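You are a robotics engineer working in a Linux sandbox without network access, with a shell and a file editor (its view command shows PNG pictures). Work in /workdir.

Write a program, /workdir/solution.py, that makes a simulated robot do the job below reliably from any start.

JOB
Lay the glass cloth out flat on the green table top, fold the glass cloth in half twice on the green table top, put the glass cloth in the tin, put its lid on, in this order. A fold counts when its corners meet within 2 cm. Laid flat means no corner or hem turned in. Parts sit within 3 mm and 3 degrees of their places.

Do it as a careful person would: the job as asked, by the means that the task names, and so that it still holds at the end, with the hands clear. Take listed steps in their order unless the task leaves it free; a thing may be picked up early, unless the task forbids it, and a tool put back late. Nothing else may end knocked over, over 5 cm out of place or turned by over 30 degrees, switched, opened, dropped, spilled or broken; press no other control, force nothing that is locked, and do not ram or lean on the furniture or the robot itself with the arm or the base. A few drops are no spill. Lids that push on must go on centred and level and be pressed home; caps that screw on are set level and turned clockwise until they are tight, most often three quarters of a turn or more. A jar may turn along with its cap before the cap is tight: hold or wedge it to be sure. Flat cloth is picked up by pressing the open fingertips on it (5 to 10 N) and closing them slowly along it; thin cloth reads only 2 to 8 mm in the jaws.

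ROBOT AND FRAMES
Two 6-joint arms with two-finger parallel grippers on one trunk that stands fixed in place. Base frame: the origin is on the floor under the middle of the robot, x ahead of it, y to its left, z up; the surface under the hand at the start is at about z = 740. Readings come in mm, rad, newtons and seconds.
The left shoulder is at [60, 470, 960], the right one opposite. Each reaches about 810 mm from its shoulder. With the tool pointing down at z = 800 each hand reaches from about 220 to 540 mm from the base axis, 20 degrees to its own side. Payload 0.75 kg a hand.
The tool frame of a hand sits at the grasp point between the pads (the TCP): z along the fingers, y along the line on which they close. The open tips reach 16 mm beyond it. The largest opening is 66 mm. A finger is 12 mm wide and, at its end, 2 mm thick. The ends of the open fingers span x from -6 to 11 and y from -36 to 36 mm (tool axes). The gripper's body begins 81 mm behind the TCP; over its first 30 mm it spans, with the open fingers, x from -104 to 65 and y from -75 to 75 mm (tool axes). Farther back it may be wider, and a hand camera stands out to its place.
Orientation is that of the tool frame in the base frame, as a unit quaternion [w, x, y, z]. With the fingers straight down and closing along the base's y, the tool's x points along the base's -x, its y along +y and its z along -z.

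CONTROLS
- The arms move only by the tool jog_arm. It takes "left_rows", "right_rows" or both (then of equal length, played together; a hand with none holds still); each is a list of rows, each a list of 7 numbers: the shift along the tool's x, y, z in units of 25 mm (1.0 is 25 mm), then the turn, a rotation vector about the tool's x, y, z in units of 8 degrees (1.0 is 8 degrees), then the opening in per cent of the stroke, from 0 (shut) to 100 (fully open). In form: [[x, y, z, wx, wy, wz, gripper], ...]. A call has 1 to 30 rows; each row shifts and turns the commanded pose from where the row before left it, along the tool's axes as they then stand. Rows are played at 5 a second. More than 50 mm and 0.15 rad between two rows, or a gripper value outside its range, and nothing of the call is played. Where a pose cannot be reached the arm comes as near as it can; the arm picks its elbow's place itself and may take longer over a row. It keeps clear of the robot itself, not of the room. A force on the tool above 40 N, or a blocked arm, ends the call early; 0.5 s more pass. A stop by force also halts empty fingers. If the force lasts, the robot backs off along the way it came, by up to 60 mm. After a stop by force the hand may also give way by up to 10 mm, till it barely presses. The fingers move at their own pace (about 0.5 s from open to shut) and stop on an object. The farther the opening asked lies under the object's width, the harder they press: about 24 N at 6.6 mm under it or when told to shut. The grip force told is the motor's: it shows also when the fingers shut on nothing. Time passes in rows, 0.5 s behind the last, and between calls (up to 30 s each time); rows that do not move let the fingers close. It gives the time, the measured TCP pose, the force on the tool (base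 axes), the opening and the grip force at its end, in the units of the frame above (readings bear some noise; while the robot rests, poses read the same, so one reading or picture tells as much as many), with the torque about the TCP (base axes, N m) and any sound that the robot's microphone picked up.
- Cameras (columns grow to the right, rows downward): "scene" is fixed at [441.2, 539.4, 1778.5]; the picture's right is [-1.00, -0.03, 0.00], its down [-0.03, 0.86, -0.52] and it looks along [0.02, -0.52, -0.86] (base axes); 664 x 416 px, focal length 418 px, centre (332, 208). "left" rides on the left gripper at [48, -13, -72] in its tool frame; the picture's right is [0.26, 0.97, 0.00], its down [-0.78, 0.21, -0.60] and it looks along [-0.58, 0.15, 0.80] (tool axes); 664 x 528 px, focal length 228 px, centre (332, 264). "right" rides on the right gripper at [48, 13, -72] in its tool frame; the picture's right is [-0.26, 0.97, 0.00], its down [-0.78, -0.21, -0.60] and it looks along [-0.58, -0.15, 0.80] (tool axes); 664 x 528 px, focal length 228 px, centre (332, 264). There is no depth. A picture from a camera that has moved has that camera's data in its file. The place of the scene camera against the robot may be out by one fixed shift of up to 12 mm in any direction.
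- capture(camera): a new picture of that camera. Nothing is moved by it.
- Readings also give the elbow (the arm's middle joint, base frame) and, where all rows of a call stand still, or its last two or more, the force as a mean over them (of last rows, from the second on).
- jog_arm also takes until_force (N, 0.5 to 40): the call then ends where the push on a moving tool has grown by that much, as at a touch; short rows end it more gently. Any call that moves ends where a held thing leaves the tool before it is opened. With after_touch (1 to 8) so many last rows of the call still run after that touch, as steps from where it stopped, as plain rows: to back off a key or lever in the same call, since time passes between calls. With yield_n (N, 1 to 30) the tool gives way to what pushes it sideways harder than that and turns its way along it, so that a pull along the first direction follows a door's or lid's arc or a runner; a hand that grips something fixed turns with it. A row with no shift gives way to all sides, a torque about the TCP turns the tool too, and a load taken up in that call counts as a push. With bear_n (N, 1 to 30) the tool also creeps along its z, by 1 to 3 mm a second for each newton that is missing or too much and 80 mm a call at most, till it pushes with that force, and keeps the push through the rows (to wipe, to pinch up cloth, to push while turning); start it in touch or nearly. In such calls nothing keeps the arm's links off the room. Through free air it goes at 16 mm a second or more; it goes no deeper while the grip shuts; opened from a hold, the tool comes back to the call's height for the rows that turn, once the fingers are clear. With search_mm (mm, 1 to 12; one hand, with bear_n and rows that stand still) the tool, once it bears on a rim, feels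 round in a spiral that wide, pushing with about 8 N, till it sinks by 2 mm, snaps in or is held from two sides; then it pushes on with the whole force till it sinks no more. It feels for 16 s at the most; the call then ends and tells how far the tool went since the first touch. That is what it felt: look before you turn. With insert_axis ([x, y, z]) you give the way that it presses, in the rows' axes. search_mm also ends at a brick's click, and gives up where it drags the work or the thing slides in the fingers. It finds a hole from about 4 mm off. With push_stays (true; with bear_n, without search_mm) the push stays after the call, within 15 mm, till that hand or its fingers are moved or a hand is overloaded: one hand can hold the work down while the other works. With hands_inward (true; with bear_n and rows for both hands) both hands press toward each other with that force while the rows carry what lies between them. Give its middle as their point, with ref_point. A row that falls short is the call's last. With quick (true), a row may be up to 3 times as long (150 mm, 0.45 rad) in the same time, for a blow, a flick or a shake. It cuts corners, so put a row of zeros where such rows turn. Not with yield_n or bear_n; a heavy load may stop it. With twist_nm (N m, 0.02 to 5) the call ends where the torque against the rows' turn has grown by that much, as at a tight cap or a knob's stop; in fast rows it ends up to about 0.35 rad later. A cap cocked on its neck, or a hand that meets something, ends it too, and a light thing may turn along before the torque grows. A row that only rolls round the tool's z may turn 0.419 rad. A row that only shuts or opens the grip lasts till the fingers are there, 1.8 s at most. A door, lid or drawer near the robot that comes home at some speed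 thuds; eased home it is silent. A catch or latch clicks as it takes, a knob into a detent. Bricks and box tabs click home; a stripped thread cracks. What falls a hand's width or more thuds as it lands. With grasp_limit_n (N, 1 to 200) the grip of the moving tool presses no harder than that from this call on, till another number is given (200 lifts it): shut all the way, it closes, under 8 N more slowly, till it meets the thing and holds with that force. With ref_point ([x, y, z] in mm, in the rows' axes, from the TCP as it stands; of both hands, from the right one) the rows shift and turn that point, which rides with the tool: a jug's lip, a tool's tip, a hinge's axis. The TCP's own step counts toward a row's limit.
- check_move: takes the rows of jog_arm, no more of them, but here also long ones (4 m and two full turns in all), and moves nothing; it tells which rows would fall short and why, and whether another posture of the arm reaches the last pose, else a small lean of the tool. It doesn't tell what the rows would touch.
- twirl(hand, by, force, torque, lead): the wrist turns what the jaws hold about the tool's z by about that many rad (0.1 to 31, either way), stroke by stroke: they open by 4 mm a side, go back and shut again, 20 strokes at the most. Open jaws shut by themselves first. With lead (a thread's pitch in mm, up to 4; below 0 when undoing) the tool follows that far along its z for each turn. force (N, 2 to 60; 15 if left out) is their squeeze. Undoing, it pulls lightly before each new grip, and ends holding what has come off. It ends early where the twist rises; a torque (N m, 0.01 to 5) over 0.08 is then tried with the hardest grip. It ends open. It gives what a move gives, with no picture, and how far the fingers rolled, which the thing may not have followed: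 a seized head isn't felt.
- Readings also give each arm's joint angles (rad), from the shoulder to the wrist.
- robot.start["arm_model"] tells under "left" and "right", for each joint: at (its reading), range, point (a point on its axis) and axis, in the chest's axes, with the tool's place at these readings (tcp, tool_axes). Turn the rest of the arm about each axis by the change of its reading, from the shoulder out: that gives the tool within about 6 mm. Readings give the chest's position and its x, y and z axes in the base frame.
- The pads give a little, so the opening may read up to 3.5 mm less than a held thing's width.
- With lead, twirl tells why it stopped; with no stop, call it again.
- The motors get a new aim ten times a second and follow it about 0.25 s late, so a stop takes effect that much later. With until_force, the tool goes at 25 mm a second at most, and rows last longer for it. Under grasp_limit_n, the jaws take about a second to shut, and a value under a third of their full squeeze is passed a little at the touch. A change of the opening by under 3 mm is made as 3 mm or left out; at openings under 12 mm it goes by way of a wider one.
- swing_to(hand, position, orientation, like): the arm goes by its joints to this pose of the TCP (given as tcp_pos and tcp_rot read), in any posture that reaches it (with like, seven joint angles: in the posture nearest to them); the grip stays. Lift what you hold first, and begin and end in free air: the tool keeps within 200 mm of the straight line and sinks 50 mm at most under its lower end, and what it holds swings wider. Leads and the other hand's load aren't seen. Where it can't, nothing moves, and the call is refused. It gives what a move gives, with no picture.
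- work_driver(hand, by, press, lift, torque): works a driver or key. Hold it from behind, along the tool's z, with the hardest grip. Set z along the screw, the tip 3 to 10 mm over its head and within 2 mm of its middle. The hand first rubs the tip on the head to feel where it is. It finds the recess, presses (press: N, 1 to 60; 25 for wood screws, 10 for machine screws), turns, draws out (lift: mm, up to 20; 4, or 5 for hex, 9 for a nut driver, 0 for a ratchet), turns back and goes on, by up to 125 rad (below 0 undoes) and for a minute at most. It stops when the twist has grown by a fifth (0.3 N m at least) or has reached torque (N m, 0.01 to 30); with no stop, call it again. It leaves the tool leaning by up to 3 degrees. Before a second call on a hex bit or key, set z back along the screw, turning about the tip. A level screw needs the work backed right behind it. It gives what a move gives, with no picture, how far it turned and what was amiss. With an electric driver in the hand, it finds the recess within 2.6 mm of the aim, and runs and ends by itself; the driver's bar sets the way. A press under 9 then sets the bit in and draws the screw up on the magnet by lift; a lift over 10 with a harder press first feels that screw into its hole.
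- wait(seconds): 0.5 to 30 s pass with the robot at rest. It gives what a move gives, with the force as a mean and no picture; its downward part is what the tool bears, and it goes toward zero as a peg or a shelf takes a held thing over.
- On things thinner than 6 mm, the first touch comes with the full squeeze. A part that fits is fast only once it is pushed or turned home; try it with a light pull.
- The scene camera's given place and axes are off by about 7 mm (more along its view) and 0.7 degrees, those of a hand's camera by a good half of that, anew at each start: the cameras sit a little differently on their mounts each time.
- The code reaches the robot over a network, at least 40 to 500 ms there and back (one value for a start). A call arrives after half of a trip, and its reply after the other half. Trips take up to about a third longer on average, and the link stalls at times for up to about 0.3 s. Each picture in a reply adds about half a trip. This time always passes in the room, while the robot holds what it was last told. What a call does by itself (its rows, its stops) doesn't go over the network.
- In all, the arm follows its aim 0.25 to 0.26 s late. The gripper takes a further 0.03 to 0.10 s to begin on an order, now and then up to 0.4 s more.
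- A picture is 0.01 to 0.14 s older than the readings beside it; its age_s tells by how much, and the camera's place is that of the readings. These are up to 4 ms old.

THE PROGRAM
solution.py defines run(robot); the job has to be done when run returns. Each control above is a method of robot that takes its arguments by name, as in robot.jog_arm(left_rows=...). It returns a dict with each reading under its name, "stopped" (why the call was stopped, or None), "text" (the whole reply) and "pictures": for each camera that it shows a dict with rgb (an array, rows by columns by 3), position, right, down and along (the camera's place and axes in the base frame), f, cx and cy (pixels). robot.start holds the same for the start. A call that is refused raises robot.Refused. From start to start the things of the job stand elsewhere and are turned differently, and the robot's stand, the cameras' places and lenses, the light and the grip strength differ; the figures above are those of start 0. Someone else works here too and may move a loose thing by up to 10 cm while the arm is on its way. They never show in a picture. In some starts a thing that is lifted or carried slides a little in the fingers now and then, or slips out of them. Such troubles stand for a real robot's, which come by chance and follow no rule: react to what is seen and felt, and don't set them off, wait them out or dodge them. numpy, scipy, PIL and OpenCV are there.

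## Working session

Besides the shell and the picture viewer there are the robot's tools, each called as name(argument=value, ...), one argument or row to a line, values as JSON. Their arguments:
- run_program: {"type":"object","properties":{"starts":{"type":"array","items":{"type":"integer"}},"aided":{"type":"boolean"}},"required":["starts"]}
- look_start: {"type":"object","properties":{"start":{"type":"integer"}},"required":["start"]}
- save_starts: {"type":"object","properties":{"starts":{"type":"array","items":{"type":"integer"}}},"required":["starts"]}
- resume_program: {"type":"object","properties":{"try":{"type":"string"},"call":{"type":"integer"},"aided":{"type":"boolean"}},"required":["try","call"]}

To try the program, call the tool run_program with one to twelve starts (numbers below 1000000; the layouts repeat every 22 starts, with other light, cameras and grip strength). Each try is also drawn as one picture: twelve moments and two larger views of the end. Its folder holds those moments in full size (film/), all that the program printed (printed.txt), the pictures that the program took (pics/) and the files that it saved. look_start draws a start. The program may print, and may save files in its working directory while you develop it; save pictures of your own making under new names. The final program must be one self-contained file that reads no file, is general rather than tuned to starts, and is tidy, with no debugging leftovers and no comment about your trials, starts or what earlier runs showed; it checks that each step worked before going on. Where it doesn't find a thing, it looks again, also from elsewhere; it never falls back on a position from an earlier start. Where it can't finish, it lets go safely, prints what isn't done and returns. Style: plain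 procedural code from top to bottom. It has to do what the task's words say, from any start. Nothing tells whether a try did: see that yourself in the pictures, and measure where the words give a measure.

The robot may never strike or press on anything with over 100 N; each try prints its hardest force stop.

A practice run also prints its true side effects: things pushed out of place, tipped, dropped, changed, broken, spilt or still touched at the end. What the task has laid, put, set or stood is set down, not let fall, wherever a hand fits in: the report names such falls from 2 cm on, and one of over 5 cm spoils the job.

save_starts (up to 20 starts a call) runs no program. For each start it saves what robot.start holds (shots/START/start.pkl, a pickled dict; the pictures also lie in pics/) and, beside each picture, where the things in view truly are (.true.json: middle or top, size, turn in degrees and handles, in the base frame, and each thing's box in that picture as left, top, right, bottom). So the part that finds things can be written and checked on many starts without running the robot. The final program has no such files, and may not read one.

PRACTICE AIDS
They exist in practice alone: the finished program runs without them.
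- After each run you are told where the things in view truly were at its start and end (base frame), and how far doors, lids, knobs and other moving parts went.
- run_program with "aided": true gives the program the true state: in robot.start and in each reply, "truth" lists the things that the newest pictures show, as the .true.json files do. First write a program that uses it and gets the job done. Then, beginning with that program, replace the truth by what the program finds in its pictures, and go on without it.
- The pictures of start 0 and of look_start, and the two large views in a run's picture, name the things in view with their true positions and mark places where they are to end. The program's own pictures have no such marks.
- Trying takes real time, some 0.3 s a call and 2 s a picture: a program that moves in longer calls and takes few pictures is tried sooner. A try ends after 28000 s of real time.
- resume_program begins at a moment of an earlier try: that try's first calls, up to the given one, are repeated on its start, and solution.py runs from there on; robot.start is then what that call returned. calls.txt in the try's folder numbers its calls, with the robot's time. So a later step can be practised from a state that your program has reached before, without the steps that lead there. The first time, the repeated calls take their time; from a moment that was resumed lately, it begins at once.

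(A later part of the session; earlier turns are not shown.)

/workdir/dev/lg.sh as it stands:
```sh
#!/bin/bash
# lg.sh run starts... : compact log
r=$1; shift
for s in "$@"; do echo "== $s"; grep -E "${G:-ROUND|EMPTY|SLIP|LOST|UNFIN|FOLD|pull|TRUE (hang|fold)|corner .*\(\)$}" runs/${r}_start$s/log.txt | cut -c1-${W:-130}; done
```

```bash
cd /workdir; G='ROUND|JUDGE|TRIAL|ENDS (taken|lifted|out|laid|up)|bare|lower|SLIP|EMPTY|LOST|PAIRS (PAD|INTIN|TIN|FINAL)' W=160 dev/lg.sh 044 4 5 7 9 10 13 6 16
```

```text
== 4
 39.8 ROUND 0 0 area 0.29
 88.7 ROUND 0 1 area 0.43
150.1 ROUND 0 2 area 0.97
201.4 ROUND 0 3 area 1.06
248.6 ROUND 1 3 area 0.54
248.6 JUDGE 1 True 16.0
272.4 ROUND 1 3 area 0.54
272.4 JUDGE 1 True 15.3
272.4 TRIAL A
306.5 ENDS taken (-1 15 5) (1 12 26) hp 21 lp 16 low (310 -27 8) (314 -12 7) max 316 tip (316 78 751) g (2.80 5.9)
310.5 ENDS lifted (-1 14 5) (1 11 25) hp 20 lp 16 low (278 -24 -32) (282 -9 -33) max 288 tip (348 75 791) g (2.80 5.9)
310.5 bare? left 0.00 1.00
322.9 ENDS out (-2 11 2) (-3 10 22) hp 20 lp 17 low (-241 7 -126) (-238 22 -133) max 282 tip (541 74 880) g (2.80 4.5)
322.9 lower [299.0 97.0] [294.2 -83.3] -1.54 180.4 12.4
338.5 ENDS laid (-3 14 5) (-1 11 24) hp 19 lp 15 low (-15 8 -9) (-14 20 -18) max 45 tip (315 75 759) g (2.80 4.5)
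346.5 ENDS up (-27 -29 -80) (-27 -26 -78) hp 4 lp 11 low (-13 -29 -82) (-7 -20 -82) max 22 tip (309 115 827) g (31.8 31.5)
353.2 ROUND 2 3 area 0.27
353.2 JUDGE 2 True 22.0
411.1 ROUND 0 4 area 0.51
464.6 ROUND 0 5 area 0.60
531.1 ROUND 0 6 area 0.93
537.1 PAIRS FINAL (266 289 337 350 428 454)
== 5
 30.8 ROUND 0 0 area 0.26
 59.4 ROUND 0 1 area 0.40
107.2 ROUND 0 2 area 1.00
148.7 ROUND 0 3 area 1.03
194.8 ROUND 0 4 area 1.04
240.1 ROUND 0 5 area 0.95
257.0 ROUND 0 6 area 0.75
304.4 ROUND 0 6 area 0.95
341.8 ROUND 0 6 area 0.96
385.6 ROUND 0 6 area 1.05
415.0 LOST stopped in row 3 (left hand): the held thing left the tool; the commanded pose is now the measured one ((left [368.9 210.0 1142.2] [176.3 205.2 1120.
415.0 SLIPPED left=([367.5 208.1 1127.2] 0.00) right=([363.7 -111.6 1125.3] 2.10)
431.6 ROUND 0 6 area 0.22
464.5 ROUND 0 6 area 0.23
492.7 ROUND 0 6 area 0.22
557.3 ROUND 0 6 area 0.51
559.9 PAIRS FINAL (37 291 323 334 343 456)
== 7
 17.8 ROUND 0 0 area 0.26
 42.4 EMPTY (left)
 76.8 ROUND 0 1 area 0.50
140.6 ROUND 0 2 area 1.03
200.4 ROUND 0 3 area 1.04
244.3 ROUND 1 3 area 0.54
244.3 JUDGE 1 True 23.3
269.3 ROUND 1 3 area 0.51
269.3 JUDGE 1 False 23.3
269.3 TRIAL C
301.5 ENDS taken (-2 15 -2) (1 26 29) hp 33 lp 23 low (291 21 1) (310 34 4) max 313 tip (313 62 747) g (3.0 3.0)
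304.8 ENDS lifted (-2 15 -2) (2 28 28) hp 33 lp 23 low (258 19 -40) (277 32 -37) max 283 tip (346 64 788) g (3.0 3.0)
304.8 bare? left 0.00 1.00
316.3 ENDS out (-1 13 -9) (4 31 17) hp 32 lp 25 low (-228 -27 -128) (-235 -5 -137) max 287 tip (542 61 878) g (3.0 3.0)
316.3 lower [304.7 54.9] [300.9 -131.4] -1.18 186.3 20.1
330.1 ENDS laid (-2 14 -8) (4 33 18) hp 33 lp 29 low (-15 16 -3) (-18 42 -15) max 41 tip (339 20 756) g (3.0 3.0)
337.2 ENDS up (0 -25 -75) (-14 -3 -68) hp 27 lp 26 low (-13 -22 -69) (-14 1 -81) max 30 tip (336 61 822) g (45.9 45.9)
343.5 ROUND 2 3 area 0.26
343.5 JUDGE 2 True 30.1
399.7 ROUND 0 4 area 0.66
422.7 EMPTY (right)
467.3 ROUND 0 5 area 0.79
518.3 ROUND 0 6 area 0.80
574.3 ROUND 0 6 area 0.84
579.6 PAIRS FINAL (273 279 310 355 386 465)
== 9
 35.7 ROUND 0 0 area 0.23
 71.3 ROUND 0 1 area 0.32
 97.6 LOST stopped in row 5 (right hand): the held thing left the tool; the commanded pose is now the measured one ((left [346.1 8.2 759.9] [346.6 3.5 767.7]) (
 97.6 EMPTY (right)
158.2 ROUND 0 2 area 1.04
201.4 ROUND 1 2 area 0.53
201.4 JUDGE 1 True 2.83
222.7 ROUND 1 2 area 0.53
222.7 JUDGE 1 True 3.6
222.7 TRIAL A
250.7 ENDS taken (-6 10 12) (0 8 -2) hp 15 lp 11 low (322 -4 -4) (320 -6 7) max 329 tip (314 59 745) g (9.8 6.0)
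254.1 ENDS lifted (-4 9 13) (-2 2 -5) hp 19 lp 11 low (292 -2 -42) (290 -4 -31) max 301 tip (344 57 783) g (7.7 4.6)
254.1 bare? left 0.02 0.98
265.5 ENDS out (-7 13 8) (-70 -115 -100) hp 179 lp 123 low (-298 -99 -117) (-251 15 -121) max 336 tip (537 59 862) g (7.7 4.6)
265.5 lower [282.5 71.2] [266.7 -141.3] -4.3 213.1 38.8
265.5 SLIPPED left=([537.0 58.7 861.6] 7.7) right=([537.7 -90.6 865.8] 4.6)
279.2 ROUND 1 2 area 0.51
279.2 JUDGE 1 False 124.6
330.5 ROUND 0 3 area 1.04
381.2 ROUND 1 3 area 0.54
381.2 JUDGE 1 True 5.7
402.4 ROUND 1 3 area 0.53
402.4 JUDGE 1 True 5.8
402.4 TRIAL C
426.3 ENDS taken (-3 1 14) (-2 -5 26) hp 13 lp 5 low (311 -1 -3) (307 -4 -4) max 314 tip (322 59 746) g (2.60 6.2)
430.0 ENDS lifted (-3 2 15) (-2 -4 27) hp 13 lp 5 low (279 3 -43) (275 0 -44) max 290 tip (354 55 786) g (2.60 6.0)
430.0 bare? left 0.00 1.00
441.3 ENDS out (-5 7 13) (-5 4 27) hp 14 lp 43 low (-226 40 -121) (-246 2 -122) max 283 tip (536 55 864) g (2.60 6.0)
441.3 lower [306.0 92.3] [296.4 -96.1] -2.92 188.6 20.2
454.8 ENDS laid (-3 4 14) (-2 1 27) hp 13 lp 43 low (-19 18 -7) (-39 -20 -8) max 55 tip (329 77 750) g (2.60 6.0)
465.9 ENDS up (-25 -33 -69) (-32 -34 -54) hp 17 lp 45 low (-20 -24 -76) (-39 -65 -78) max 45 tip (329 117 819) g (46.3 46.1)
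472.2 ROUND 2 3 area 0.27
472.2 JUDGE 2 False 45.2
502.2 EMPTY (left)
546.3 ROUND 0 4 area 0.57
551.3 PAIRS FINAL (100 206 249 254 339 365)
== 10
 28.7 ROUND 0 0 area 0.25
 68.8 ROUND 0 1 area 0.40
 99.5 EMPTY (right)
142.2 ROUND 0 2 area 0.98
190.3 ROUND 0 3 area 1.04
240.1 ROUND 0 4 area 1.04
279.6 ROUND 1 4 area 0.53
279.6 JUDGE 1 True 6.1
302.3 ROUND 1 4 area 0.52
302.3 JUDGE 1 True 5.1
302.3 TRIAL A
332.8 ENDS taken (5 11 15) (6 -1 15) hp 12 lp 2 low (316 1 -2) (315 2 0) max 312 tip (309 75 750) g (2.60 5.5)
335.1 ENDS lifted (6 10 16) (7 -2 16) hp 12 lp 2 low (282 2 -42) (281 3 -40) max 282 tip (343 74 790) g (2.60 5.5)
335.1 bare? left 0.06 0.94
344.8 ENDS out (3 9 13) (4 -2 13) hp 11 lp 23 low (-238 -8 -137) (-224 10 -137) max 285 tip (544 77 878) g (2.60 5.2)
344.8 lower [319.4 83.4] [302.2 -87.0] -5.7 171.3 29.0
344.8 SLIPPED left=([543.7 76.5 878.1] 2.60) right=([544.6 -77.7 881.8] 5.2)
356.7 ROUND 1 4 area 0.42
356.7 JUDGE 1 False 23.6
356.7 TRIAL B
385.4 ENDS taken (-9 2 -6) (6 18 3) hp 24 lp 11 low (177 15 19) (182 5 17) max 192 tip (343 64 747) g (4.4 9.2)
387.7 ENDS lifted (-4 0 -13) (6 18 2) hp 25 lp 11 low (144 14 -22) (148 4 -24) max 152 tip (377 65 788) g (4.4 9.2)
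387.7 bare? left 0.00 1.00
397.6 ENDS out (1 -3 -16) (5 15 1) hp 25 lp 53 low (-190 47 -130) (-228 10 -128) max 266 tip (542 65 879) g (4.4 9.2)
397.6 lower [304.3 71.8] [308.5 -72.8] 1.68 144.6 15.9
397.6 SLIPPED left=([542.0 65.3 878.6] 4.4) right=([544.8 -80.8 882.6] 9.2)
409.1 ROUND 1 4 area 0.41
409.1 JUDGE 1 False 53.1
441.1 ROUND 0 5 area 0.41
480.1 ROUND 0 6 area 0.40
526.6 ROUND 0 6 area 0.61
530.4 PAIRS FINAL (79 113 310 343 350 401)
== 13
 27.3 ROUND 0 0 area 0.22
 55.9 ROUND 0 1 area 0.28
107.3 ROUND 0 2 area 0.67
124.2 EMPTY (left)
160.8 ROUND 0 3 area 0.94
207.6 ROUND 0 4 area 1.05
224.4 EMPTY (left)
261.5 ROUND 1 4 area 0.53
261.5 JUDGE 1 True 11.7
280.1 ROUND 1 4 area 0.53
280.1 JUDGE 1 True 12.4
280.1 TRIAL B
297.1 LOST stopped in row 1 (left hand): the held thing left the tool; the commanded pose is now the measured one ((left [305.4 75.9 758.6] [306.7 83.4 748.4]) 
304.2 ENDS taken (-4 17 10) (-1 21 11) hp 5 lp 9 low (322 -1 -7) (325 5 -1) max 329 tip (307 65 748) g (2.70 11.5)
306.3 ENDS lifted (-2 17 10) (0 21 10) hp 4 lp 9 low (290 0 -51) (293 6 -45) max 300 tip (339 64 792) g (2.70 11.5)
306.3 bare? left 0.00 1.00
315.3 ENDS out (-5 18 7) (-3 22 7) hp 4 lp 15 low (-257 5 -132) (-256 18 -139) max 292 tip (542 63 881) g (2.70 11.7)
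315.3 lower [282.2 74.5] [277.3 -103.2] -1.58 177.8 10.6
325.6 ENDS laid (-3 18 6) (-1 22 6) hp 4 lp 14 low (-15 10 -10) (-15 22 -17) max 27 tip (302 60 758) g (2.70 11.7)
329.5 ENDS up (-14 -20 -78) (-10 -13 -74) hp 9 lp 13 low (-11 -28 -78) (-9 -16 -83) max 16 tip (297 98 824) g (31.7 31.7)
336.9 ROUND 2 4 area 0.28
336.9 JUDGE 2 True 15.6
357.5 ROUND 2 4 area 0.27
357.5 JUDGE 2 True 14.6
378.1 PAIRS PADTAKEN (8 9 11 13 13 16)
383.3 PAIRS INTIN (5 9 12 17 18 19)
388.9 PAIRS TIN (5 9 12 18 18 20)
407.8 LOST stopped in row 1 (left hand): the force on the tool passed its limit at 40 N (the readings are from after the stop); the commanded pose is now the me
444.0 lowered [0.07 -0.69 5.7] 0.90
450.9 PAIRS FINAL (5 9 12 18 18 20)
== 6
 27.0 ROUND 0 0 area 0.21
 63.0 ROUND 0 1 area 0.36
112.8 ROUND 0 2 area 0.96
157.6 ROUND 0 3 area 1.03
204.2 ROUND 0 4 area 1.05
240.8 ROUND 1 4 area 0.53
240.8 JUDGE 1 True 18.8
261.1 ROUND 1 4 area 0.51
261.1 JUDGE 1 True 18.8
261.1 TRIAL C
283.7 ENDS taken (4 8 2) (2 -7 28) hp 30 lp 22 low (315 -13 -4) (305 6 -7) max 315 tip (322 76 748) g (2.50 3.4)
285.8 ENDS lifted (3 9 2) (2 -6 28) hp 30 lp 22 low (282 -13 -45) (272 6 -48) max 289 tip (355 76 789) g (2.50 3.4)
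285.8 bare? left 0.00 1.00
295.2 ENDS out (4 8 0) (-2 -5 28) hp 31 lp 74 low (-244 -31 -140) (-207 33 -131) max 296 tip (543 75 881) g (2.50 3.4)
295.2 lower [327.1 106.3] [374.3 -83.7] 13.9 195.8 51.6
295.2 SLIPPED left=([543.0 74.6 880.8] 2.50) right=([542.9 -61.2 877.1] 3.4)
306.3 ROUND 1 4 area 0.45
306.3 JUDGE 1 False 75.2
328.2 EMPTY (left)
373.1 ROUND 0 5 area 0.83
416.7 ROUND 0 6 area 0.88
462.7 ROUND 0 6 area 0.88
503.4 ROUND 0 6 area 0.89
542.0 ROUND 0 6 area 0.89
545.4 PAIRS FINAL (235 280 344 346 398 459)
== 16
 26.9 LOST stopped in row 5 (left hand): the held thing left the tool; the commanded pose is now the measured one ((left [498.3 507.6 797.5] [595.0 542.7 799.4]
 49.0 LOST stopped in row 7 (left hand): the held thing left the tool; the commanded pose is now the measured one ((left [538.5 524.2 795.4] [593.8 542.9 802.2]
 74.3 ROUND 0 0 area 0.25
106.4 LOST stopped in row 3 (left hand): the held thing left the tool; the commanded pose is now the measured one ((left [478.1 63.2 780.9] [564.1 -43.2 776.3])
116.2 ROUND 0 1 area 0.26
161.6 ROUND 0 2 area 0.34
223.7 ROUND 0 3 area 0.90
244.1 ROUND 0 4 area 0.65
266.7 ROUND 0 5 area 0.46
316.4 ROUND 0 6 area 1.01
340.7 ROUND 0 6 area 0.55
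393.0 ROUND 0 6 area 0.93
415.3 LOST stopped in row 1 (right hand): the held thing left the tool; the commanded pose is now the measured one ((left [246.2 279.2 756.4] [245.5 279.0 753.6
456.4 ROUND 0 6 area 1.02
513.0 ROUND 0 6 area 0.88
532.2 ROUND 0 6 area 0.80
538.0 PAIRS FINAL (248 286 295 334 371 447)
```

```bash
cd /workdir; ls runs | sed 's/_start.*//' | uniq -c | tr '\n' ' '; for i in 8 9 10 11 12 13 14 15 16 17 18 19 20 21; do echo "-- x$i"; grep -E "^def |^#|PLANS|MODES" dev/x$i.py | head -12 | cut -c1-170; done
```

```text
      1 003       4 004      11 005      11 006       3 007      12 008       1 009       1 010       1 011      12 012      12 013       1 014       1 015       1 016       1 017       1 018       1 019       1 020       1 021       1 022       1 023       1 024       1 025       1 026       1 027       1 028      12 029       1 030       1 031       1 032       1 033       1 034       1 035       1 036       1 037       1 038      12 039      12 040      12 041      12 042      12 043      12 044 -- x8
def round_hook(attempt,faults): return faults
def trial(off,opening,pace,roll):
def run(robot):
-- x9
def round_hook(attempt,faults): return faults
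def shapes(tag):
def run(robot):
-- x10
def round_hook(attempt,faults): return faults
def look(tag,pics=True):
def s_lay(span,top,path):
def run(robot):
-- x11
def round_hook(attempt,faults): return faults
def pairs(tag):
def run(robot):
-- x12
def run(robot):
-- x13
-- x14
def run(robot):
-- x15
def run(robot):
-- x16
def run(robot):
-- x17
def run(robot):
-- x18
def run(robot):
-- x19
def run(robot):
-- x20
def fold(spots,lay):
def pleats_sound(layers):
def pad_variant():
def spread(view,luck):
def run(robot):
-- x21
def held_pair():
def folded_corners(view):
def ends(tag,near):
def fold_again(spots):
PLANS=[('S',0,'press'),('S',0,'unpinch'),('G',0,'sweep'),('S',1,'press'),('S',0,'sweep'),('G',0,'press'),('S',1,'unpinch'),('S',0,'press'),('G',1,'sweep'),('S',0,'unpinch
def run(robot):
    k=STARTS.index(start_no()); _D['limit']=620; _G['plan']=[PLANS[k],PLANS[(k+5)%12]]
```

```bash
cd /workdir; cat dev/cp.py; python3 dev/cp.py a 4 0.62 044:0:318.3s:318.3l:318.3r:327.8l 044:1:266.7s:266.7l:266.7r:254.6l 044:2:437.2s:437.2l:437.2r:422.9l
```

```text
# cp.py out cols scale run:start:time+cam[:...]  first picture of that camera at or after the time
import sys; sys.path.insert(0,'/workdir/dev')
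import dl,cv2,numpy as np
ims=[]; sc=float(sys.argv[3])
for a in sys.argv[4:]:
    run,s,*ts=a.split(':'); caps=dl.load('/workdir/runs/%s_start%s'%(run,s))
    for t in ts:
        h={'l':'left','r':'right','s':'scene'}[t[-1]]
        c=[c for c in caps if c['cam']==h and c['read']['time']>=float(t[:-1])-.06][0]; im=c['pic']['rgb']
        im=cv2.resize(im[30:300,200:540],(664,528),interpolation=cv2.INTER_CUBIC) if h=='scene' else im
        im=cv2.resize(im,None,fx=sc,fy=sc,interpolation=cv2.INTER_AREA)
        cv2.putText(im,'%s %.0f%s'%(s,c['read']['time'],h[0]),(2,12),0,.45,(255,255,0),1); ims.append(im)
dl.grid(ims,int(sys.argv[2]),sys.argv[1])
```

View /workdir/view/a.png

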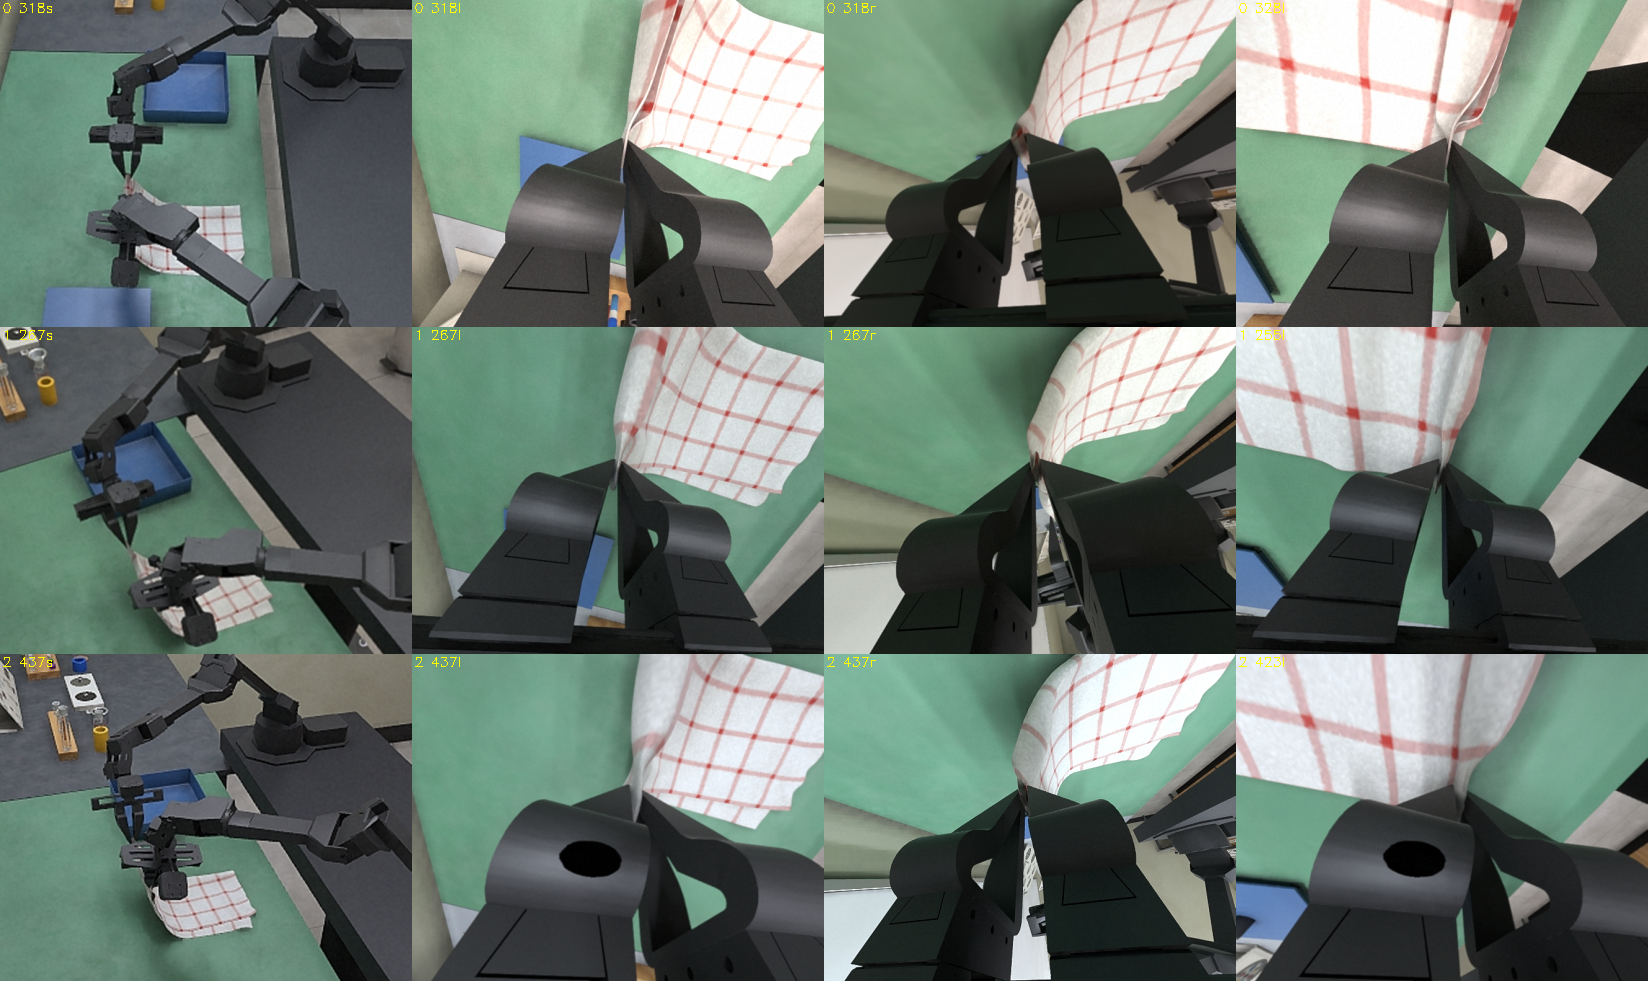

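```bash
cd /workdir; G='TRIAL|ENDS|PAIRS (LAID|OPENED|UP|SWEPT)' W=150 dev/lg.sh 043 0 1 2 3 4 5 7 9 10 13 6 16 | grep -v "ENDS near" | cut -c1-150
```

```text
== 0
201.5 ENDS before [-179.9 -91.7 -261.3] [-170.9 -90.7 -258.3] hp 9.5 lp 6.4 low [628.0 46.0 745.0] [632.0 50.0 748.0] g (65.7 66.1)
201.5 TRIAL S up left
238.3 ENDS taken [-4.2 14.4 1.38] [-5.2 14.4 2.38] hp 1.41 lp 6.2 low [623.0 42.0 745.0] [626.0 47.0 747.0] g (2.70 2.70)
240.1 ENDS lifted [-3.2 14.7 -2.48] [-4.2 15.7 -1.48] hp 1.73 lp 4.9 low [623.0 43.0 745.0] [625.0 47.0 747.0] g (2.30 2.70)
248.7 ENDS out [-3.9 15.8 -1.74] [-4.9 15.8 -0.74] hp 1.41 lp 72.1 low [240.0 22.0 741.0] [275.0 85.0 741.0] g (2.30 2.70)
256.8 ENDS out [-4.2 15.7 -2.24] [-4.2 15.7 -0.24] hp 2.00 lp 68.5 low [236.0 21.0 741.0] [269.0 81.0 741.0] g (2.30 2.70)
264.2 PAIRS LAID (14 22 35 55 57 69)
264.2 ENDS laid [-4.1 13.5 0.20] [-2.14 8.5 13.2] hp 14.1 lp 68.9 low [218.0 20.0 741.0] [246.0 83.0 741.0] g (2.30 2.70)
271.5 PAIRS OPENED (18 19 22 53 57 68)
271.5 ENDS opened [-4.8 22.3 -9.5] [2.24 22.3 7.5] hp 18.4 lp 68.0 low [225.0 23.0 742.0] [257.0 83.0 741.0] g (31.9 32.7)
272.9 PAIRS UP (17 18 30 52 56 69)
272.9 ENDS up [-4.4 23.4 -45.8] [-10.4 18.4 -30.8] hp 16.9 lp 68.9 low [224.0 24.0 742.0] [256.0 85.0 741.0] g (32.3 32.7)
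== 1
348.3 ENDS before [-171.7 -93.2 -234.2] [-171.7 -92.2 -248.2] hp 14.0 lp 11.0 low [620.0 83.0 746.0] [629.0 79.0 741.0] g (65.9 65.9)
348.3 TRIAL G up left
374.6 ENDS taken [-4.6 -4.4 24.9] [-4.6 11.6 12.9] hp 20.0 lp 10.6 low [620.0 83.0 745.0] [629.0 79.0 741.0] g (2.50 4.0)
376.9 ENDS lifted [-1.77 -1.93 25.8] [-3.8 13.1 11.8] hp 20.6 lp 10.6 low [618.0 83.0 745.0] [627.0 79.0 741.0] g (2.50 2.70)
379.5 ENDS out [-1.34 -1.20 26.0] [-4.3 13.8 12.0] hp 20.7 lp 10.3 low [533.0 91.0 745.0] [542.0 88.0 741.0] g (2.50 2.70)
388.3 PAIRS LAID (8 19 35 37 53 53)
388.3 ENDS laid [-1.27 -2.98 24.9] [-5.3 10.0 11.9] hp 18.8 lp 7.9 low [542.0 92.0 743.0] [549.0 89.0 741.0] g (2.50 2.70)
391.7 PAIRS OPENED (9 28 30 32 47 48)
391.7 ENDS opened [12.1 5.6 30.1] [4.1 2.56 3.1] hp 28.3 lp 8.6 low [542.0 95.0 744.0] [549.0 91.0 741.0] g (31.5 31.7)
393.5 PAIRS UP (9 29 31 31 52 53)
393.5 ENDS up [9.7 -0.53 5.9] [8.7 0.47 -25.1] hp 31.0 lp 9.0 low [542.0 95.0 745.0] [549.0 91.0 741.0] g (31.5 31.7)
== 2
315.7 ENDS before [-176.4 -96.3 -262.3] [-170.4 -95.3 -259.3] hp 6.8 lp 13.0 low [632.0 75.0 741.0] [628.0 78.0 753.0] g (65.9 65.9)
315.7 TRIAL S up left
349.0 ENDS taken [-2.79 18.9 1.23] [-3.8 19.9 1.23] hp 1.41 lp 13.3 low [628.0 67.0 741.0] [623.0 70.0 753.0] g (3.6 2.80)
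352.2 ENDS lifted [-2.31 18.8 0.29] [-3.3 19.8 1.29] hp 1.73 lp 13.2 low [628.0 67.0 741.0] [623.0 69.0 753.0] g (3.6 2.80)
362.6 ENDS out [-2.62 17.3 -1.66] [-3.6 17.3 -0.66] hp 1.41 lp 18.9 low [287.0 123.0 757.0] [287.0 133.0 741.0] g (3.5 2.70)
372.9 ENDS out [-3.2 16.7 -1.70] [-4.2 17.7 -0.70] hp 1.73 lp 18.9 low [274.0 120.0 757.0] [274.0 130.0 741.0] g (3.5 2.70)
== 3
215.0 ENDS before [-170.3 -89.5 -256.4] [-168.3 -89.5 -254.4] hp 2.83 lp 11.8 low [637.0 72.0 741.0] [630.0 81.0 744.0] g (66.1 66.1)
215.0 TRIAL G sweep left
233.7 ENDS taken [-13.5 20.7 -5.9] [-5.5 20.7 -2.93] hp 8.5 lp 11.4 low [633.0 67.0 741.0] [626.0 75.0 745.0] g (2.30 1.70)
235.5 ENDS lifted [-39.7 12.4 -49.5] [-4.7 21.4 -3.5] hp 58.5 lp 11.4 low [633.0 67.0 741.0] [626.0 75.0 745.0] g (2.30 1.70)
237.6 ENDS out [-40.2 -105.0 -143.4] [-7.2 20.0 -3.4] hp 190.6 lp 11.4 low [554.0 99.0 741.0] [546.0 106.0 745.0] g (2.30 1.70)
245.1 PAIRS LAID (8 18 23 183 195 196)
245.1 ENDS laid [-126.1 -116.6 24.5] [-9.1 20.4 -5.5] hp 182.6 lp 7.8 low [555.0 100.0 741.0] [550.0 106.0 741.0] g (2.30 1.70)
247.9 PAIRS OPENED (9 21 25 187 194 194)
247.9 ENDS opened [-124.7 -116.8 28.0] [-0.65 22.2 12.0] hp 187.0 lp 7.9 low [555.0 102.0 741.0] [550.0 108.0 742.0] g (32.2 31.6)
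250.8 PAIRS SWEPT (7 22 23 189 192 192)
250.8 ENDS swept [-148.6 -163.1 -40.5] [-26.6 -19.1 -53.5] hp 189.2 lp 7.1 low [555.0 104.0 741.0] [550.0 109.0 741.0] g (32.2 31.6)
== 4
== 5
383.8 ENDS before [-179.0 -91.8 -273.7] [-171.0 -91.8 -271.7] hp 8.2 lp 4.1 low [630.0 85.0 748.0] [630.0 86.0 752.0] g (66.0 66.0)
383.8 TRIAL G up left
404.0 ENDS taken [-25.8 13.0 -8.0] [-7.8 17.0 -2.96] hp 19.1 lp 4.6 low [630.0 85.0 748.0] [631.0 87.0 752.0] g (2.30 2.10)
405.8 ENDS lifted [-45.3 -1.74 -60.7] [-7.3 17.3 -1.67] hp 72.7 lp 4.5 low [630.0 85.0 748.0] [630.0 87.0 752.0] g (2.30 2.10)
407.8 ENDS out [-74.6 -80.0 -127.4] [-6.6 17.0 -1.36] hp 172.9 lp 3.2 low [546.0 96.0 749.0] [546.0 97.0 752.0] g (2.30 2.10)
415.2 PAIRS LAID (4 10 11 231 236 237)
415.2 ENDS laid [-143.9 -169.2 -1.92] [-10.9 19.8 -2.92] hp 231.1 lp 4.5 low [547.0 96.0 748.0] [547.0 98.0 752.0] g (2.30 2.10)
417.8 PAIRS OPENED (3 19 22 235 237 242)
417.8 ENDS opened [-144.8 -167.9 4.6] [7.2 20.1 7.6] hp 241.8 lp 3.0 low [546.0 97.0 741.0] [548.0 98.0 743.0] g (32.2 32.0)
419.2 PAIRS UP (3 20 22 235 237 242)
419.2 ENDS up [-140.7 -170.9 -23.6] [10.3 18.1 -19.6] hp 241.9 lp 3.0 low [545.0 98.0 741.0] [547.0 99.0 743.0] g (32.2 32.0)
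== 7
205.2 ENDS before [-169.9 -92.1 -259.8] [-168.9 -90.1 -261.8] hp 3.0 lp 15.0 low [636.0 77.0 743.0] [632.0 85.0 755.0] g (66.0 65.7)
205.2 TRIAL S up left
231.0 ENDS taken [-11.2 16.3 -11.6] [-3.2 16.3 -11.6] hp 8.0 lp 14.0 low [632.0 80.0 744.0] [627.0 87.0 755.0] g (3.3 2.30)
234.5 ENDS lifted [-10.9 17.2 -10.9] [-1.93 17.2 -12.9] hp 9.2 lp 14.2 low [628.0 82.0 744.0] [624.0 90.0 755.0] g (3.3 2.30)
245.1 ENDS out [-12.8 14.0 -12.6] [-2.82 17.0 -15.6] hp 10.9 lp 18.9 low [292.0 119.0 753.0] [296.0 133.0 741.0] g (3.3 2.30)
255.7 ENDS out [-12.7 13.6 -12.4] [-2.74 16.6 -16.4] hp 11.2 lp 18.9 low [294.0 125.0 753.0] [298.0 139.0 741.0] g (3.3 2.30)
500.5 ENDS before [-173.4 -85.2 -261.8] [-172.4 -84.2 -262.8] hp 1.73 lp 18.5 low [620.0 84.0 742.0] [610.0 74.0 754.0] g (66.0 66.0)
500.5 TRIAL G sweep left
531.2 ENDS taken [-3.8 18.4 -3.4] [-1.79 19.4 -6.4] hp 3.7 lp 18.1 low [619.0 85.0 743.0] [607.0 77.0 754.0] g (4.0 2.00)
535.0 ENDS lifted [-4.1 18.6 -2.30] [-2.06 19.6 -6.3] hp 4.6 lp 17.7 low [619.0 84.0 743.0] [607.0 77.0 754.0] g (4.0 2.00)
538.7 ENDS out [-4.7 17.4 -1.85] [-3.7 18.4 -6.9] hp 5.2 lp 17.5 low [538.0 113.0 743.0] [527.0 105.0 754.0] g (4.0 2.00)
549.5 PAIRS LAID (4 11 13 13 21 25)
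549.5 ENDS laid [-5.7 18.2 -2.32] [-4.7 19.2 -6.3] hp 4.2 lp 13.2 low [549.0 112.0 741.0] [542.0 107.0 751.0] g (4.0 2.00)
555.0 PAIRS OPENED (4 13 21 23 33 35)
555.0 ENDS opened [-10.9 16.3 11.1] [-8.9 13.3 9.1] hp 4.1 lp 12.6 low [549.0 113.0 741.0] [542.0 110.0 751.0] g (32.0 32.0)
559.4 PAIRS SWEPT (5 19 22 26 27 29)
559.4 ENDS swept [12.4 -16.5 -64.5] [-12.6 -24.5 -56.5] hp 27.4 lp 5.0 low [549.0 113.0 741.0] [545.0 113.0 744.0] g (32.0 32.0)
== 9
211.7 ENDS before [-175.3 -88.7 -257.4] [-172.3 -91.7 -251.4] hp 7.3 lp 14.9 low [633.0 47.0 741.0] [633.0 52.0 755.0] g (66.0 65.5)
211.7 TRIAL G sweep left
243.1 ENDS taken [0.07 20.4 -6.2] [-2.93 8.4 10.8] hp 21.0 lp 14.9 low [628.0 44.0 741.0] [627.0 49.0 755.0] g (4.6 2.20)
246.8 ENDS lifted [-0.54 21.0 -5.8] [-1.54 8.0 12.2] hp 22.2 lp 14.9 low [628.0 44.0 741.0] [627.0 49.0 755.0] g (4.6 1.90)
250.4 ENDS out [-4.3 18.7 -5.7] [-3.3 6.7 12.3] hp 21.7 lp 14.9 low [540.0 78.0 741.0] [539.0 83.0 755.0] g (4.3 1.90)
261.0 PAIRS LAID (13 21 25 27 33 39)
261.0 ENDS laid [-3.1 21.8 -6.0] [-3.1 9.8 11.0] hp 20.8 lp 13.5 low [557.0 80.0 741.0] [555.0 83.0 754.0] g (4.6 1.90)
265.8 PAIRS OPENED (8 15 21 24 25 26)
265.8 ENDS opened [1.18 22.2 12.3] [14.2 15.2 12.3] hp 14.8 lp 8.8 low [552.0 83.0 741.0] [555.0 85.0 749.0] g (31.7 31.9)
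270.0 PAIRS SWEPT (10 14 15 17 20 24)
270.0 ENDS swept [2.79 -22.0 -54.3] [14.8 -28.0 -60.3] hp 14.7 lp 10.2 low [568.0 80.0 741.0] [569.0 82.0 751.0] g (31.7 31.9)
== 10
186.9 ENDS before [-161.6 -90.5 -258.9] [-160.6 -91.5 -257.9] hp 1.73 lp 6.1 low [634.0 75.0 742.0] [635.0 75.0 748.0] g (65.9 65.9)
186.9 TRIAL S up left
215.2 ENDS taken [-9.4 17.4 0.12] [-11.4 15.4 0.12] hp 2.83 lp 6.1 low [633.0 73.0 742.0] [633.0 74.0 748.0] g (2.20 2.20)
217.5 ENDS lifted [-49.3 1.59 -55.9] [-10.3 16.6 -0.92] hp 69.1 lp 6.0 low [632.0 75.0 742.0] [632.0 75.0 748.0] g (2.20 2.20)
227.2 ENDS out [-57.8 -100.0 -121.2] [-10.8 13.0 -4.2] hp 169.3 lp 215.6 low [228.0 -51.0 743.0] [311.0 148.0 741.0] g (2.20 2.20)
236.2 ENDS out [-59.3 -103.4 -120.6] [-10.3 13.6 -4.6] hp 171.9 lp 223.8 low [226.0 -57.0 744.0] [311.0 150.0 741.0] g (2.20 2.20)
245.0 PAIRS LAID (110 127 179 200 225 226)
245.0 ENDS laid [154.6 -89.5 -20.0] [-13.4 16.5 0.97] hp 199.8 lp 224.7 low [226.0 -58.0 744.0] [311.0 150.0 741.0] g (2.20 2.20)
248.6 PAIRS OPENED (106 146 179 223 224 226)
248.6 ENDS opened [155.6 -89.0 -12.9] [-42.4 13.0 -14.9] hp 222.7 lp 223.8 low [226.0 -57.0 741.0] [311.0 150.0 741.0] g (32.2 32.2)
250.4 PAIRS UP (106 146 179 223 224 226)
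250.4 ENDS up [157.9 -92.5 -52.7] [-40.1 9.5 -54.7] hp 222.7 lp 223.8 low [226.0 -57.0 741.0] [311.0 150.0 741.0] g (32.2 32.2)
== 13
284.6 ENDS before [-175.0 -94.6 -261.2] [-161.0 -90.6 -258.2] hp 14.9 lp 8.2 low [636.0 64.0 742.0] [638.0 64.0 750.0] g (65.9 65.9)
284.6 TRIAL G up left
303.3 ENDS taken [-16.5 20.0 -8.3] [-5.5 30.0 4.7] hp 19.7 lp 8.2 low [631.0 55.0 742.0] [633.0 55.0 750.0] g (1.30 1.80)
305.4 ENDS lifted [-40.5 15.0 -57.5] [-4.5 30.0 0.52] hp 69.9 lp 8.2 low [631.0 55.0 742.0] [633.0 55.0 750.0] g (1.00 1.80)
307.8 ENDS out [-46.4 -87.4 -149.8] [-8.4 27.6 0.24] hp 192.8 lp 8.5 low [564.0 77.0 741.0] [567.0 77.0 749.0] g (1.00 1.80)
316.1 PAIRS LAID (6 14 18 216 218 221)
316.1 ENDS laid [-168.6 -104.3 -0.43] [-0.57 30.7 2.57] hp 215.5 lp 6.4 low [565.0 77.0 741.0] [569.0 77.0 746.0] g (1.00 1.90)
319.0 PAIRS OPENED (4 6 10 215 218 219)
319.0 ENDS opened [-167.7 -106.5 6.5] [2.26 31.5 -1.50] hp 219.1 lp 4.5 low [561.0 78.0 741.0] [565.0 78.0 743.0] g (32.0 31.8)
320.5 PAIRS UP (4 9 13 217 219 226)
320.5 ENDS up [-167.2 -109.0 -24.3] [9.8 31.0 -34.3] hp 225.9 lp 3.6 low [564.0 77.0 741.0] [567.0 77.0 743.0] g (32.0 31.8)
== 6
141.1 ENDS before [-165.8 -96.0 -251.0] [-164.8 -96.0 -250.0] hp 1.41 lp 5.5 low [632.0 70.0 747.0] [634.0 71.0 752.0] g (66.0 66.0)
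141.1 TRIAL S up left
162.1 ENDS taken [-10.0 17.2 -3.0] [3.0 17.2 13.0] hp 20.6 lp 5.5 low [632.0 70.0 747.0] [634.0 71.0 752.0] g (1.90 2.50)
164.3 ENDS lifted [-44.1 5.1 -56.7] [6.9 17.1 12.3] hp 86.6 lp 5.5 low [632.0 70.0 747.0] [634.0 71.0 752.0] g (1.90 2.50)
173.2 ENDS out [-65.3 -127.5 -131.7] [4.7 18.5 11.3] hp 216.0 lp 178.5 low [221.0 -50.0 743.0] [284.0 117.0 741.0] g (1.60 2.50)
181.7 ENDS out [-77.2 -123.3 -126.2] [5.8 18.7 11.8] hp 214.7 lp 173.7 low [209.0 -41.0 744.0] [274.0 120.0 741.0] g (1.60 2.50)
325.4 ENDS before [-168.5 -93.2 -255.4] [-161.5 -95.2 -253.4] hp 7.5 lp 11.2 low [632.0 85.0 752.0] [632.0 80.0 742.0] g (65.7 66.0)
325.4 TRIAL G sweep left
349.3 ENDS taken [3.4 13.8 -3.3] [2.42 2.83 13.7] hp 20.3 lp 11.2 low [632.0 85.0 752.0] [632.0 80.0 742.0] g (2.80 5.3)
351.3 ENDS lifted [2.76 14.5 -3.5] [2.76 2.49 14.5] hp 21.6 lp 12.6 low [631.0 87.0 752.0] [632.0 81.0 741.0] g (2.80 5.3)
353.6 ENDS out [1.98 15.1 -4.2] [2.98 1.06 15.8] hp 24.4 lp 11.7 low [539.0 116.0 751.0] [540.0 110.0 741.0] g (2.80 5.3)
361.5 PAIRS LAID (14 23 25 28 33 42)
361.5 ENDS laid [0.87 14.2 -3.6] [2.87 2.23 17.4] hp 24.3 lp 13.6 low [553.0 114.0 754.0] [554.0 110.0 741.0] g (2.80 5.3)
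364.6 PAIRS OPENED (9 17 26 27 30 33)
364.6 ENDS opened [-1.52 12.8 4.0] [3.5 1.79 16.0] hp 17.0 lp 8.8 low [555.0 115.0 748.0] [553.0 110.0 741.0] g (31.9 32.2)
367.2 PAIRS SWEPT (5 19 20 20 22 22)
367.2 ENDS swept [17.6 -24.7 -57.9] [32.6 -29.7 -68.9] hp 19.3 lp 5.5 low [556.0 114.0 742.0] [554.0 109.0 741.0] g (31.9 32.2)
== 16
```

```bash
cd /workdir; cat dev/x21.py; G='TRIAL|PAIRS [A-MO-Z]' W=100 dev/lg.sh 042 0 1 2 3 4 5 7 9 10 13 6 16 | tr '\n' ';' | sed 's/==/\n==/g; s/PAIRS//g'
```

```text
_run,_fc=run,folded_corners
_G={'n':0}
def held_pair():
    c=true_cloth('held',True); m=held_line()[0]
    o=np.argsort(distance(c[:,:2],aim_of('left')[0][:2])+np.abs(c[:,2]-aim_of('left')[0][2]))
    return c,o
def folded_corners(view):
    r=_fc(view); c=true_cloth('chk'); d=sorted(float(np.linalg.norm(c[i]-c[j])) for i in range(4) for j in range(i))
    worst=d[1] if state['folds']==1 else d[5]; note('JUDGE',state['folds'],bool(r),worst)
    if worst>(23 if state['folds']==1 else 27): return None
    if not r:
        r=rectangle(view,state['spine']+180)
        if r: state['spine']=bearing(r[0]['place']-r[1]['place'])+90
    return r
def ends(tag,near):
    c=true_cloth(tag,True); far=[i for i in range(4) if i not in near]
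    tip=pose_of('left')[0]
    note('ENDS',tag,'held-tip',c[near[0]]-tip,c[near[1]]-tip,'heldpair',distance(*c[near]),'lowpair',distance(*c[far]),'low',c[far[0]],c[far[1]],'grips',[grip_width(h) for h in HANDS])
    return c,distance(*c[far])
def fold_again(spots):
    global BEYOND
    mode,wide,rel=_G['plan'][_G['n']%len(_G['plan'])]; _G['n']+=1
    c=true_cloth('before',True); near=list(np.argsort(c[:,0])[:2]); ends('before',near)
    for k in range(3):
        spots={h:dict(s,opening=64. if wide else 36.) for h,s in spots.items()}
        note('TRIAL',mode,'wide',wide,'rel',rel)
        if not take(spots): return False
        middle,lie,span=held_line(); ends('taken',near); [snap(h) for h in HANDS]
        held=carry([holding(middle+15*direction(lie),lie,span,70)],80,upright=False)
        c,_=ends('lifted',near); [snap(h) for h in HANDS]
        if held and c[near,2].min()>TABLE+45 or k==2: break
        carry([holding(middle-18*direction(lie),lie,span,14)],80,upright=False); let_go(HANDS); ends('putback',near); wide=not wide
    edge,y=state['top'][0,0],middle[1]
    if mode=='S':
        way=[(middle[0]+100,210),(middle[0]+130,365)]
        for k in range(3):
            held=held and carry([holding([x,y],0,span,z) for x,z in way+[(edge-36,365),(edge-36,250),(edge+110,205),(515,150)]],170,upright=False)
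            _,low=ends('out',near); seen=held and lower_end(np.array([310.,y]))
            if not held or k and low<14: break
            way=[(420,250),(330,365)]
        apex,sgn,bey=np.array([515.,y]),1,(26 if wide else 12); state['g']=0.
    else:
        held=held and carry([holding([x,y],0,span,z) for x,z in ((300,120),(285,160))],120,upright=False)
        ends('out',near); seen=held and lower_end(np.array([520.,y]),-1)
        apex,sgn,bey=np.array([285.,y]),-1,(-10 if wide else -4); state['g']=180.
    if not seen: set_down(); return True
    end,lie=seen; end=end+sgn*bey*direction(lie)
    st=[holding(end+s*(apex-end),(1-s)*lie,span,z) for s,z in ((.75,150),(.5,125),(.25,80),(.12,48))]
    carry(st,100,upright=False); ends('near',near)
    again=lower_end(seen[0],sgn)
    if again and distance(again[0],seen[0])<40: end,lie=again; end=end+sgn*bey*direction(lie)
    carry([holding(end+sgn*5*direction(lie),lie,span,28),holding(end,lie,span,18)],80,upright=False)
    pairs('LAID'); ends('laid',near); note('AIM',end,lie,span,[pose_of(h)[0] for h in HANDS]); [snap(h) for h in HANDS]
    tips={h:aim_of(h)[0] for h in HANDS}; out=at(-sgn*direction(lie),0)
    if rel=='unpinch':
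        move({h:(at(tips[h],TABLE+14),None,None) for h in HANDS},speed=60,rest=3); press({h:tips[h][:2] for h in HANDS},TABLE+6)
        t={h:aim_of(h)[0] for h in HANDS}; w=56 if wide else 32
        follow({h:[(t[h]+s*w/2*out,None,s*w) for s in (.4,.6,.8,1)] for h in HANDS}); move({h:(None,None,None) for h in HANDS},rest=2)
        draw_up(HANDS); pairs('UNPINCHED'); ends('unpinched',near)
    else:
        move({h:(at(tips[h],TABLE+11),None,None) for h in HANDS},speed=60); set_grip(HANDS,50 if wide else 30)
        pairs('OPENED'); ends('opened',near)
        if rel=='sweep':
            move({h:(at(tips[h]+(60 if wide else 42)*out,TABLE+12),None,None) for h in HANDS},speed=60); draw_up(HANDS); pairs('SWEPT'); ends('swept',near)
        else:
            move({h:(at(tips[h],TABLE+50),None,None) for h in HANDS},speed=100); set_grip(HANDS,14); pairs('UP'); ends('up',near); [snap(h) for h in HANDS]
            move({h:(at(tips[h],TABLE+24),None,None) for h in HANDS},speed=60,rest=3); press({h:tips[h][:2] for h in HANDS},TABLE+8)
            draw_up(HANDS); pairs('PRESSED'); ends('pressed',near)
    return True
PLANS=[('S',0,'press'),('S',0,'unpinch'),('G',0,'sweep'),('S',1,'press'),('S',0,'sweep'),('G',0,'press'),('S',1,'unpinch'),('S',0,'press'),('G',1,'sweep'),('S',0,'unpinch'),('S',1,'sweep'),('G',0,'sweep')]
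STARTS=[0,1,2,3,4,5,7,9,10,13,6,18]
def run(robot):
    k=STARTS.index(start_no()); _D['limit']=620; _G['plan']=[PLANS[k],PLANS[(k+5)%12]]
    _run(robot)

== 0;271.9 TRIAL S wide 0 rel press;327.2  LAID (5 5 9 22 22 23);329.9  OPENED (2 10 10 13 13 22);332.4  UP (2 4 5 6 8 9);340.4  PRESSED (3 9 10 13 13 15);390.0  PADTAKEN (3 7 10 11 12 14);395.2  INTIN (2 5 6 7 10 12);400.7  TIN (2 5 6 7 10 12);456.5  FINAL (2 5 6 7 10 12);
== 1;506.2 TRIAL S wide 0 rel unpinch;519.3 TRIAL S wide 1 rel unpinch;532.4 TRIAL S wide 0 rel unpinch;545.5 TRIAL S wide 1 rel unpinch;558.7 TRIAL S wide 0 rel unpinch;571.8 TRIAL S wide 1 rel unpinch;585.1 TRIAL S wide 0 rel unpinch;598.1 TRIAL S wide 1 rel unpinch;611.4 TRIAL S wide 0 rel unpinch;628.4  FINAL (3 21);
== 2;629.5  FINAL (260 268 340 347 426 440);
== 3;231.9 TRIAL S wide 1 rel press;263.9 TRIAL S wide False rel press;286.5 TRIAL S wide True rel press;555.0 TRIAL G wide 1 rel sweep;587.8 TRIAL G wide False rel sweep;615.3 TRIAL G wide True rel sweep;655.9  FINAL (15 15);
== 4;452.9 TRIAL S wide 0 rel sweep;500.9 TRIAL S wide True rel sweep;535.6 TRIAL S wide False rel sweep;568.0 TRIAL S wide 0 rel unpinch;616.3 TRIAL S wide True rel unpinch;660.3 TRIAL S wide False rel unpinch;745.3  FINAL (14 16);
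== 5;630.2  FINAL (16 20);
== 7;270.7 TRIAL S wide 1 rel unpinch;341.1  LAID (4 26 28 28 45 47);353.6  UNPINCHED (12 15 21 27 27 34);644.7  FINAL (201 219 266 295 322 374);
== 9;530.4 TRIAL S wide 0 rel press;571.9 TRIAL S wide True rel press;606.9 TRIAL S wide False rel press;674.5  LAID (8 11 13 20 22 24);679.5  OPENED (14 16 20 23 25 30);683.5  UP (14 17 22 23 25 32);693.3  PRESSED (14 15 25 26 30 37);705.4  FINAL (14 15 25 26 30 37);
== 10;281.8 TRIAL G wide 1 rel sweep;321.2  LAID (4 4 21 23 25 26);324.6  OPENED (4 8 19 22 22 25);328.5  SWEPT (4 19 19 23 25 28);647.4  FINAL (9 17);
== 13;265.6 TRIAL S wide 0 rel unpinch;298.5 TRIAL S wide True rel unpinch;326.2 TRIAL S wide False rel unpinch;375.7  LAID (90 125 249 251 326 351);384.9  UNPINCHED (91 129 250 252 330 358);630.3  FINAL (343 344 354 355 488 500);
== 6;651.2  FINAL (190 226 261 299 345 422);
== 16;grep: runs/042_start16/log.txt: No such file or directory
```

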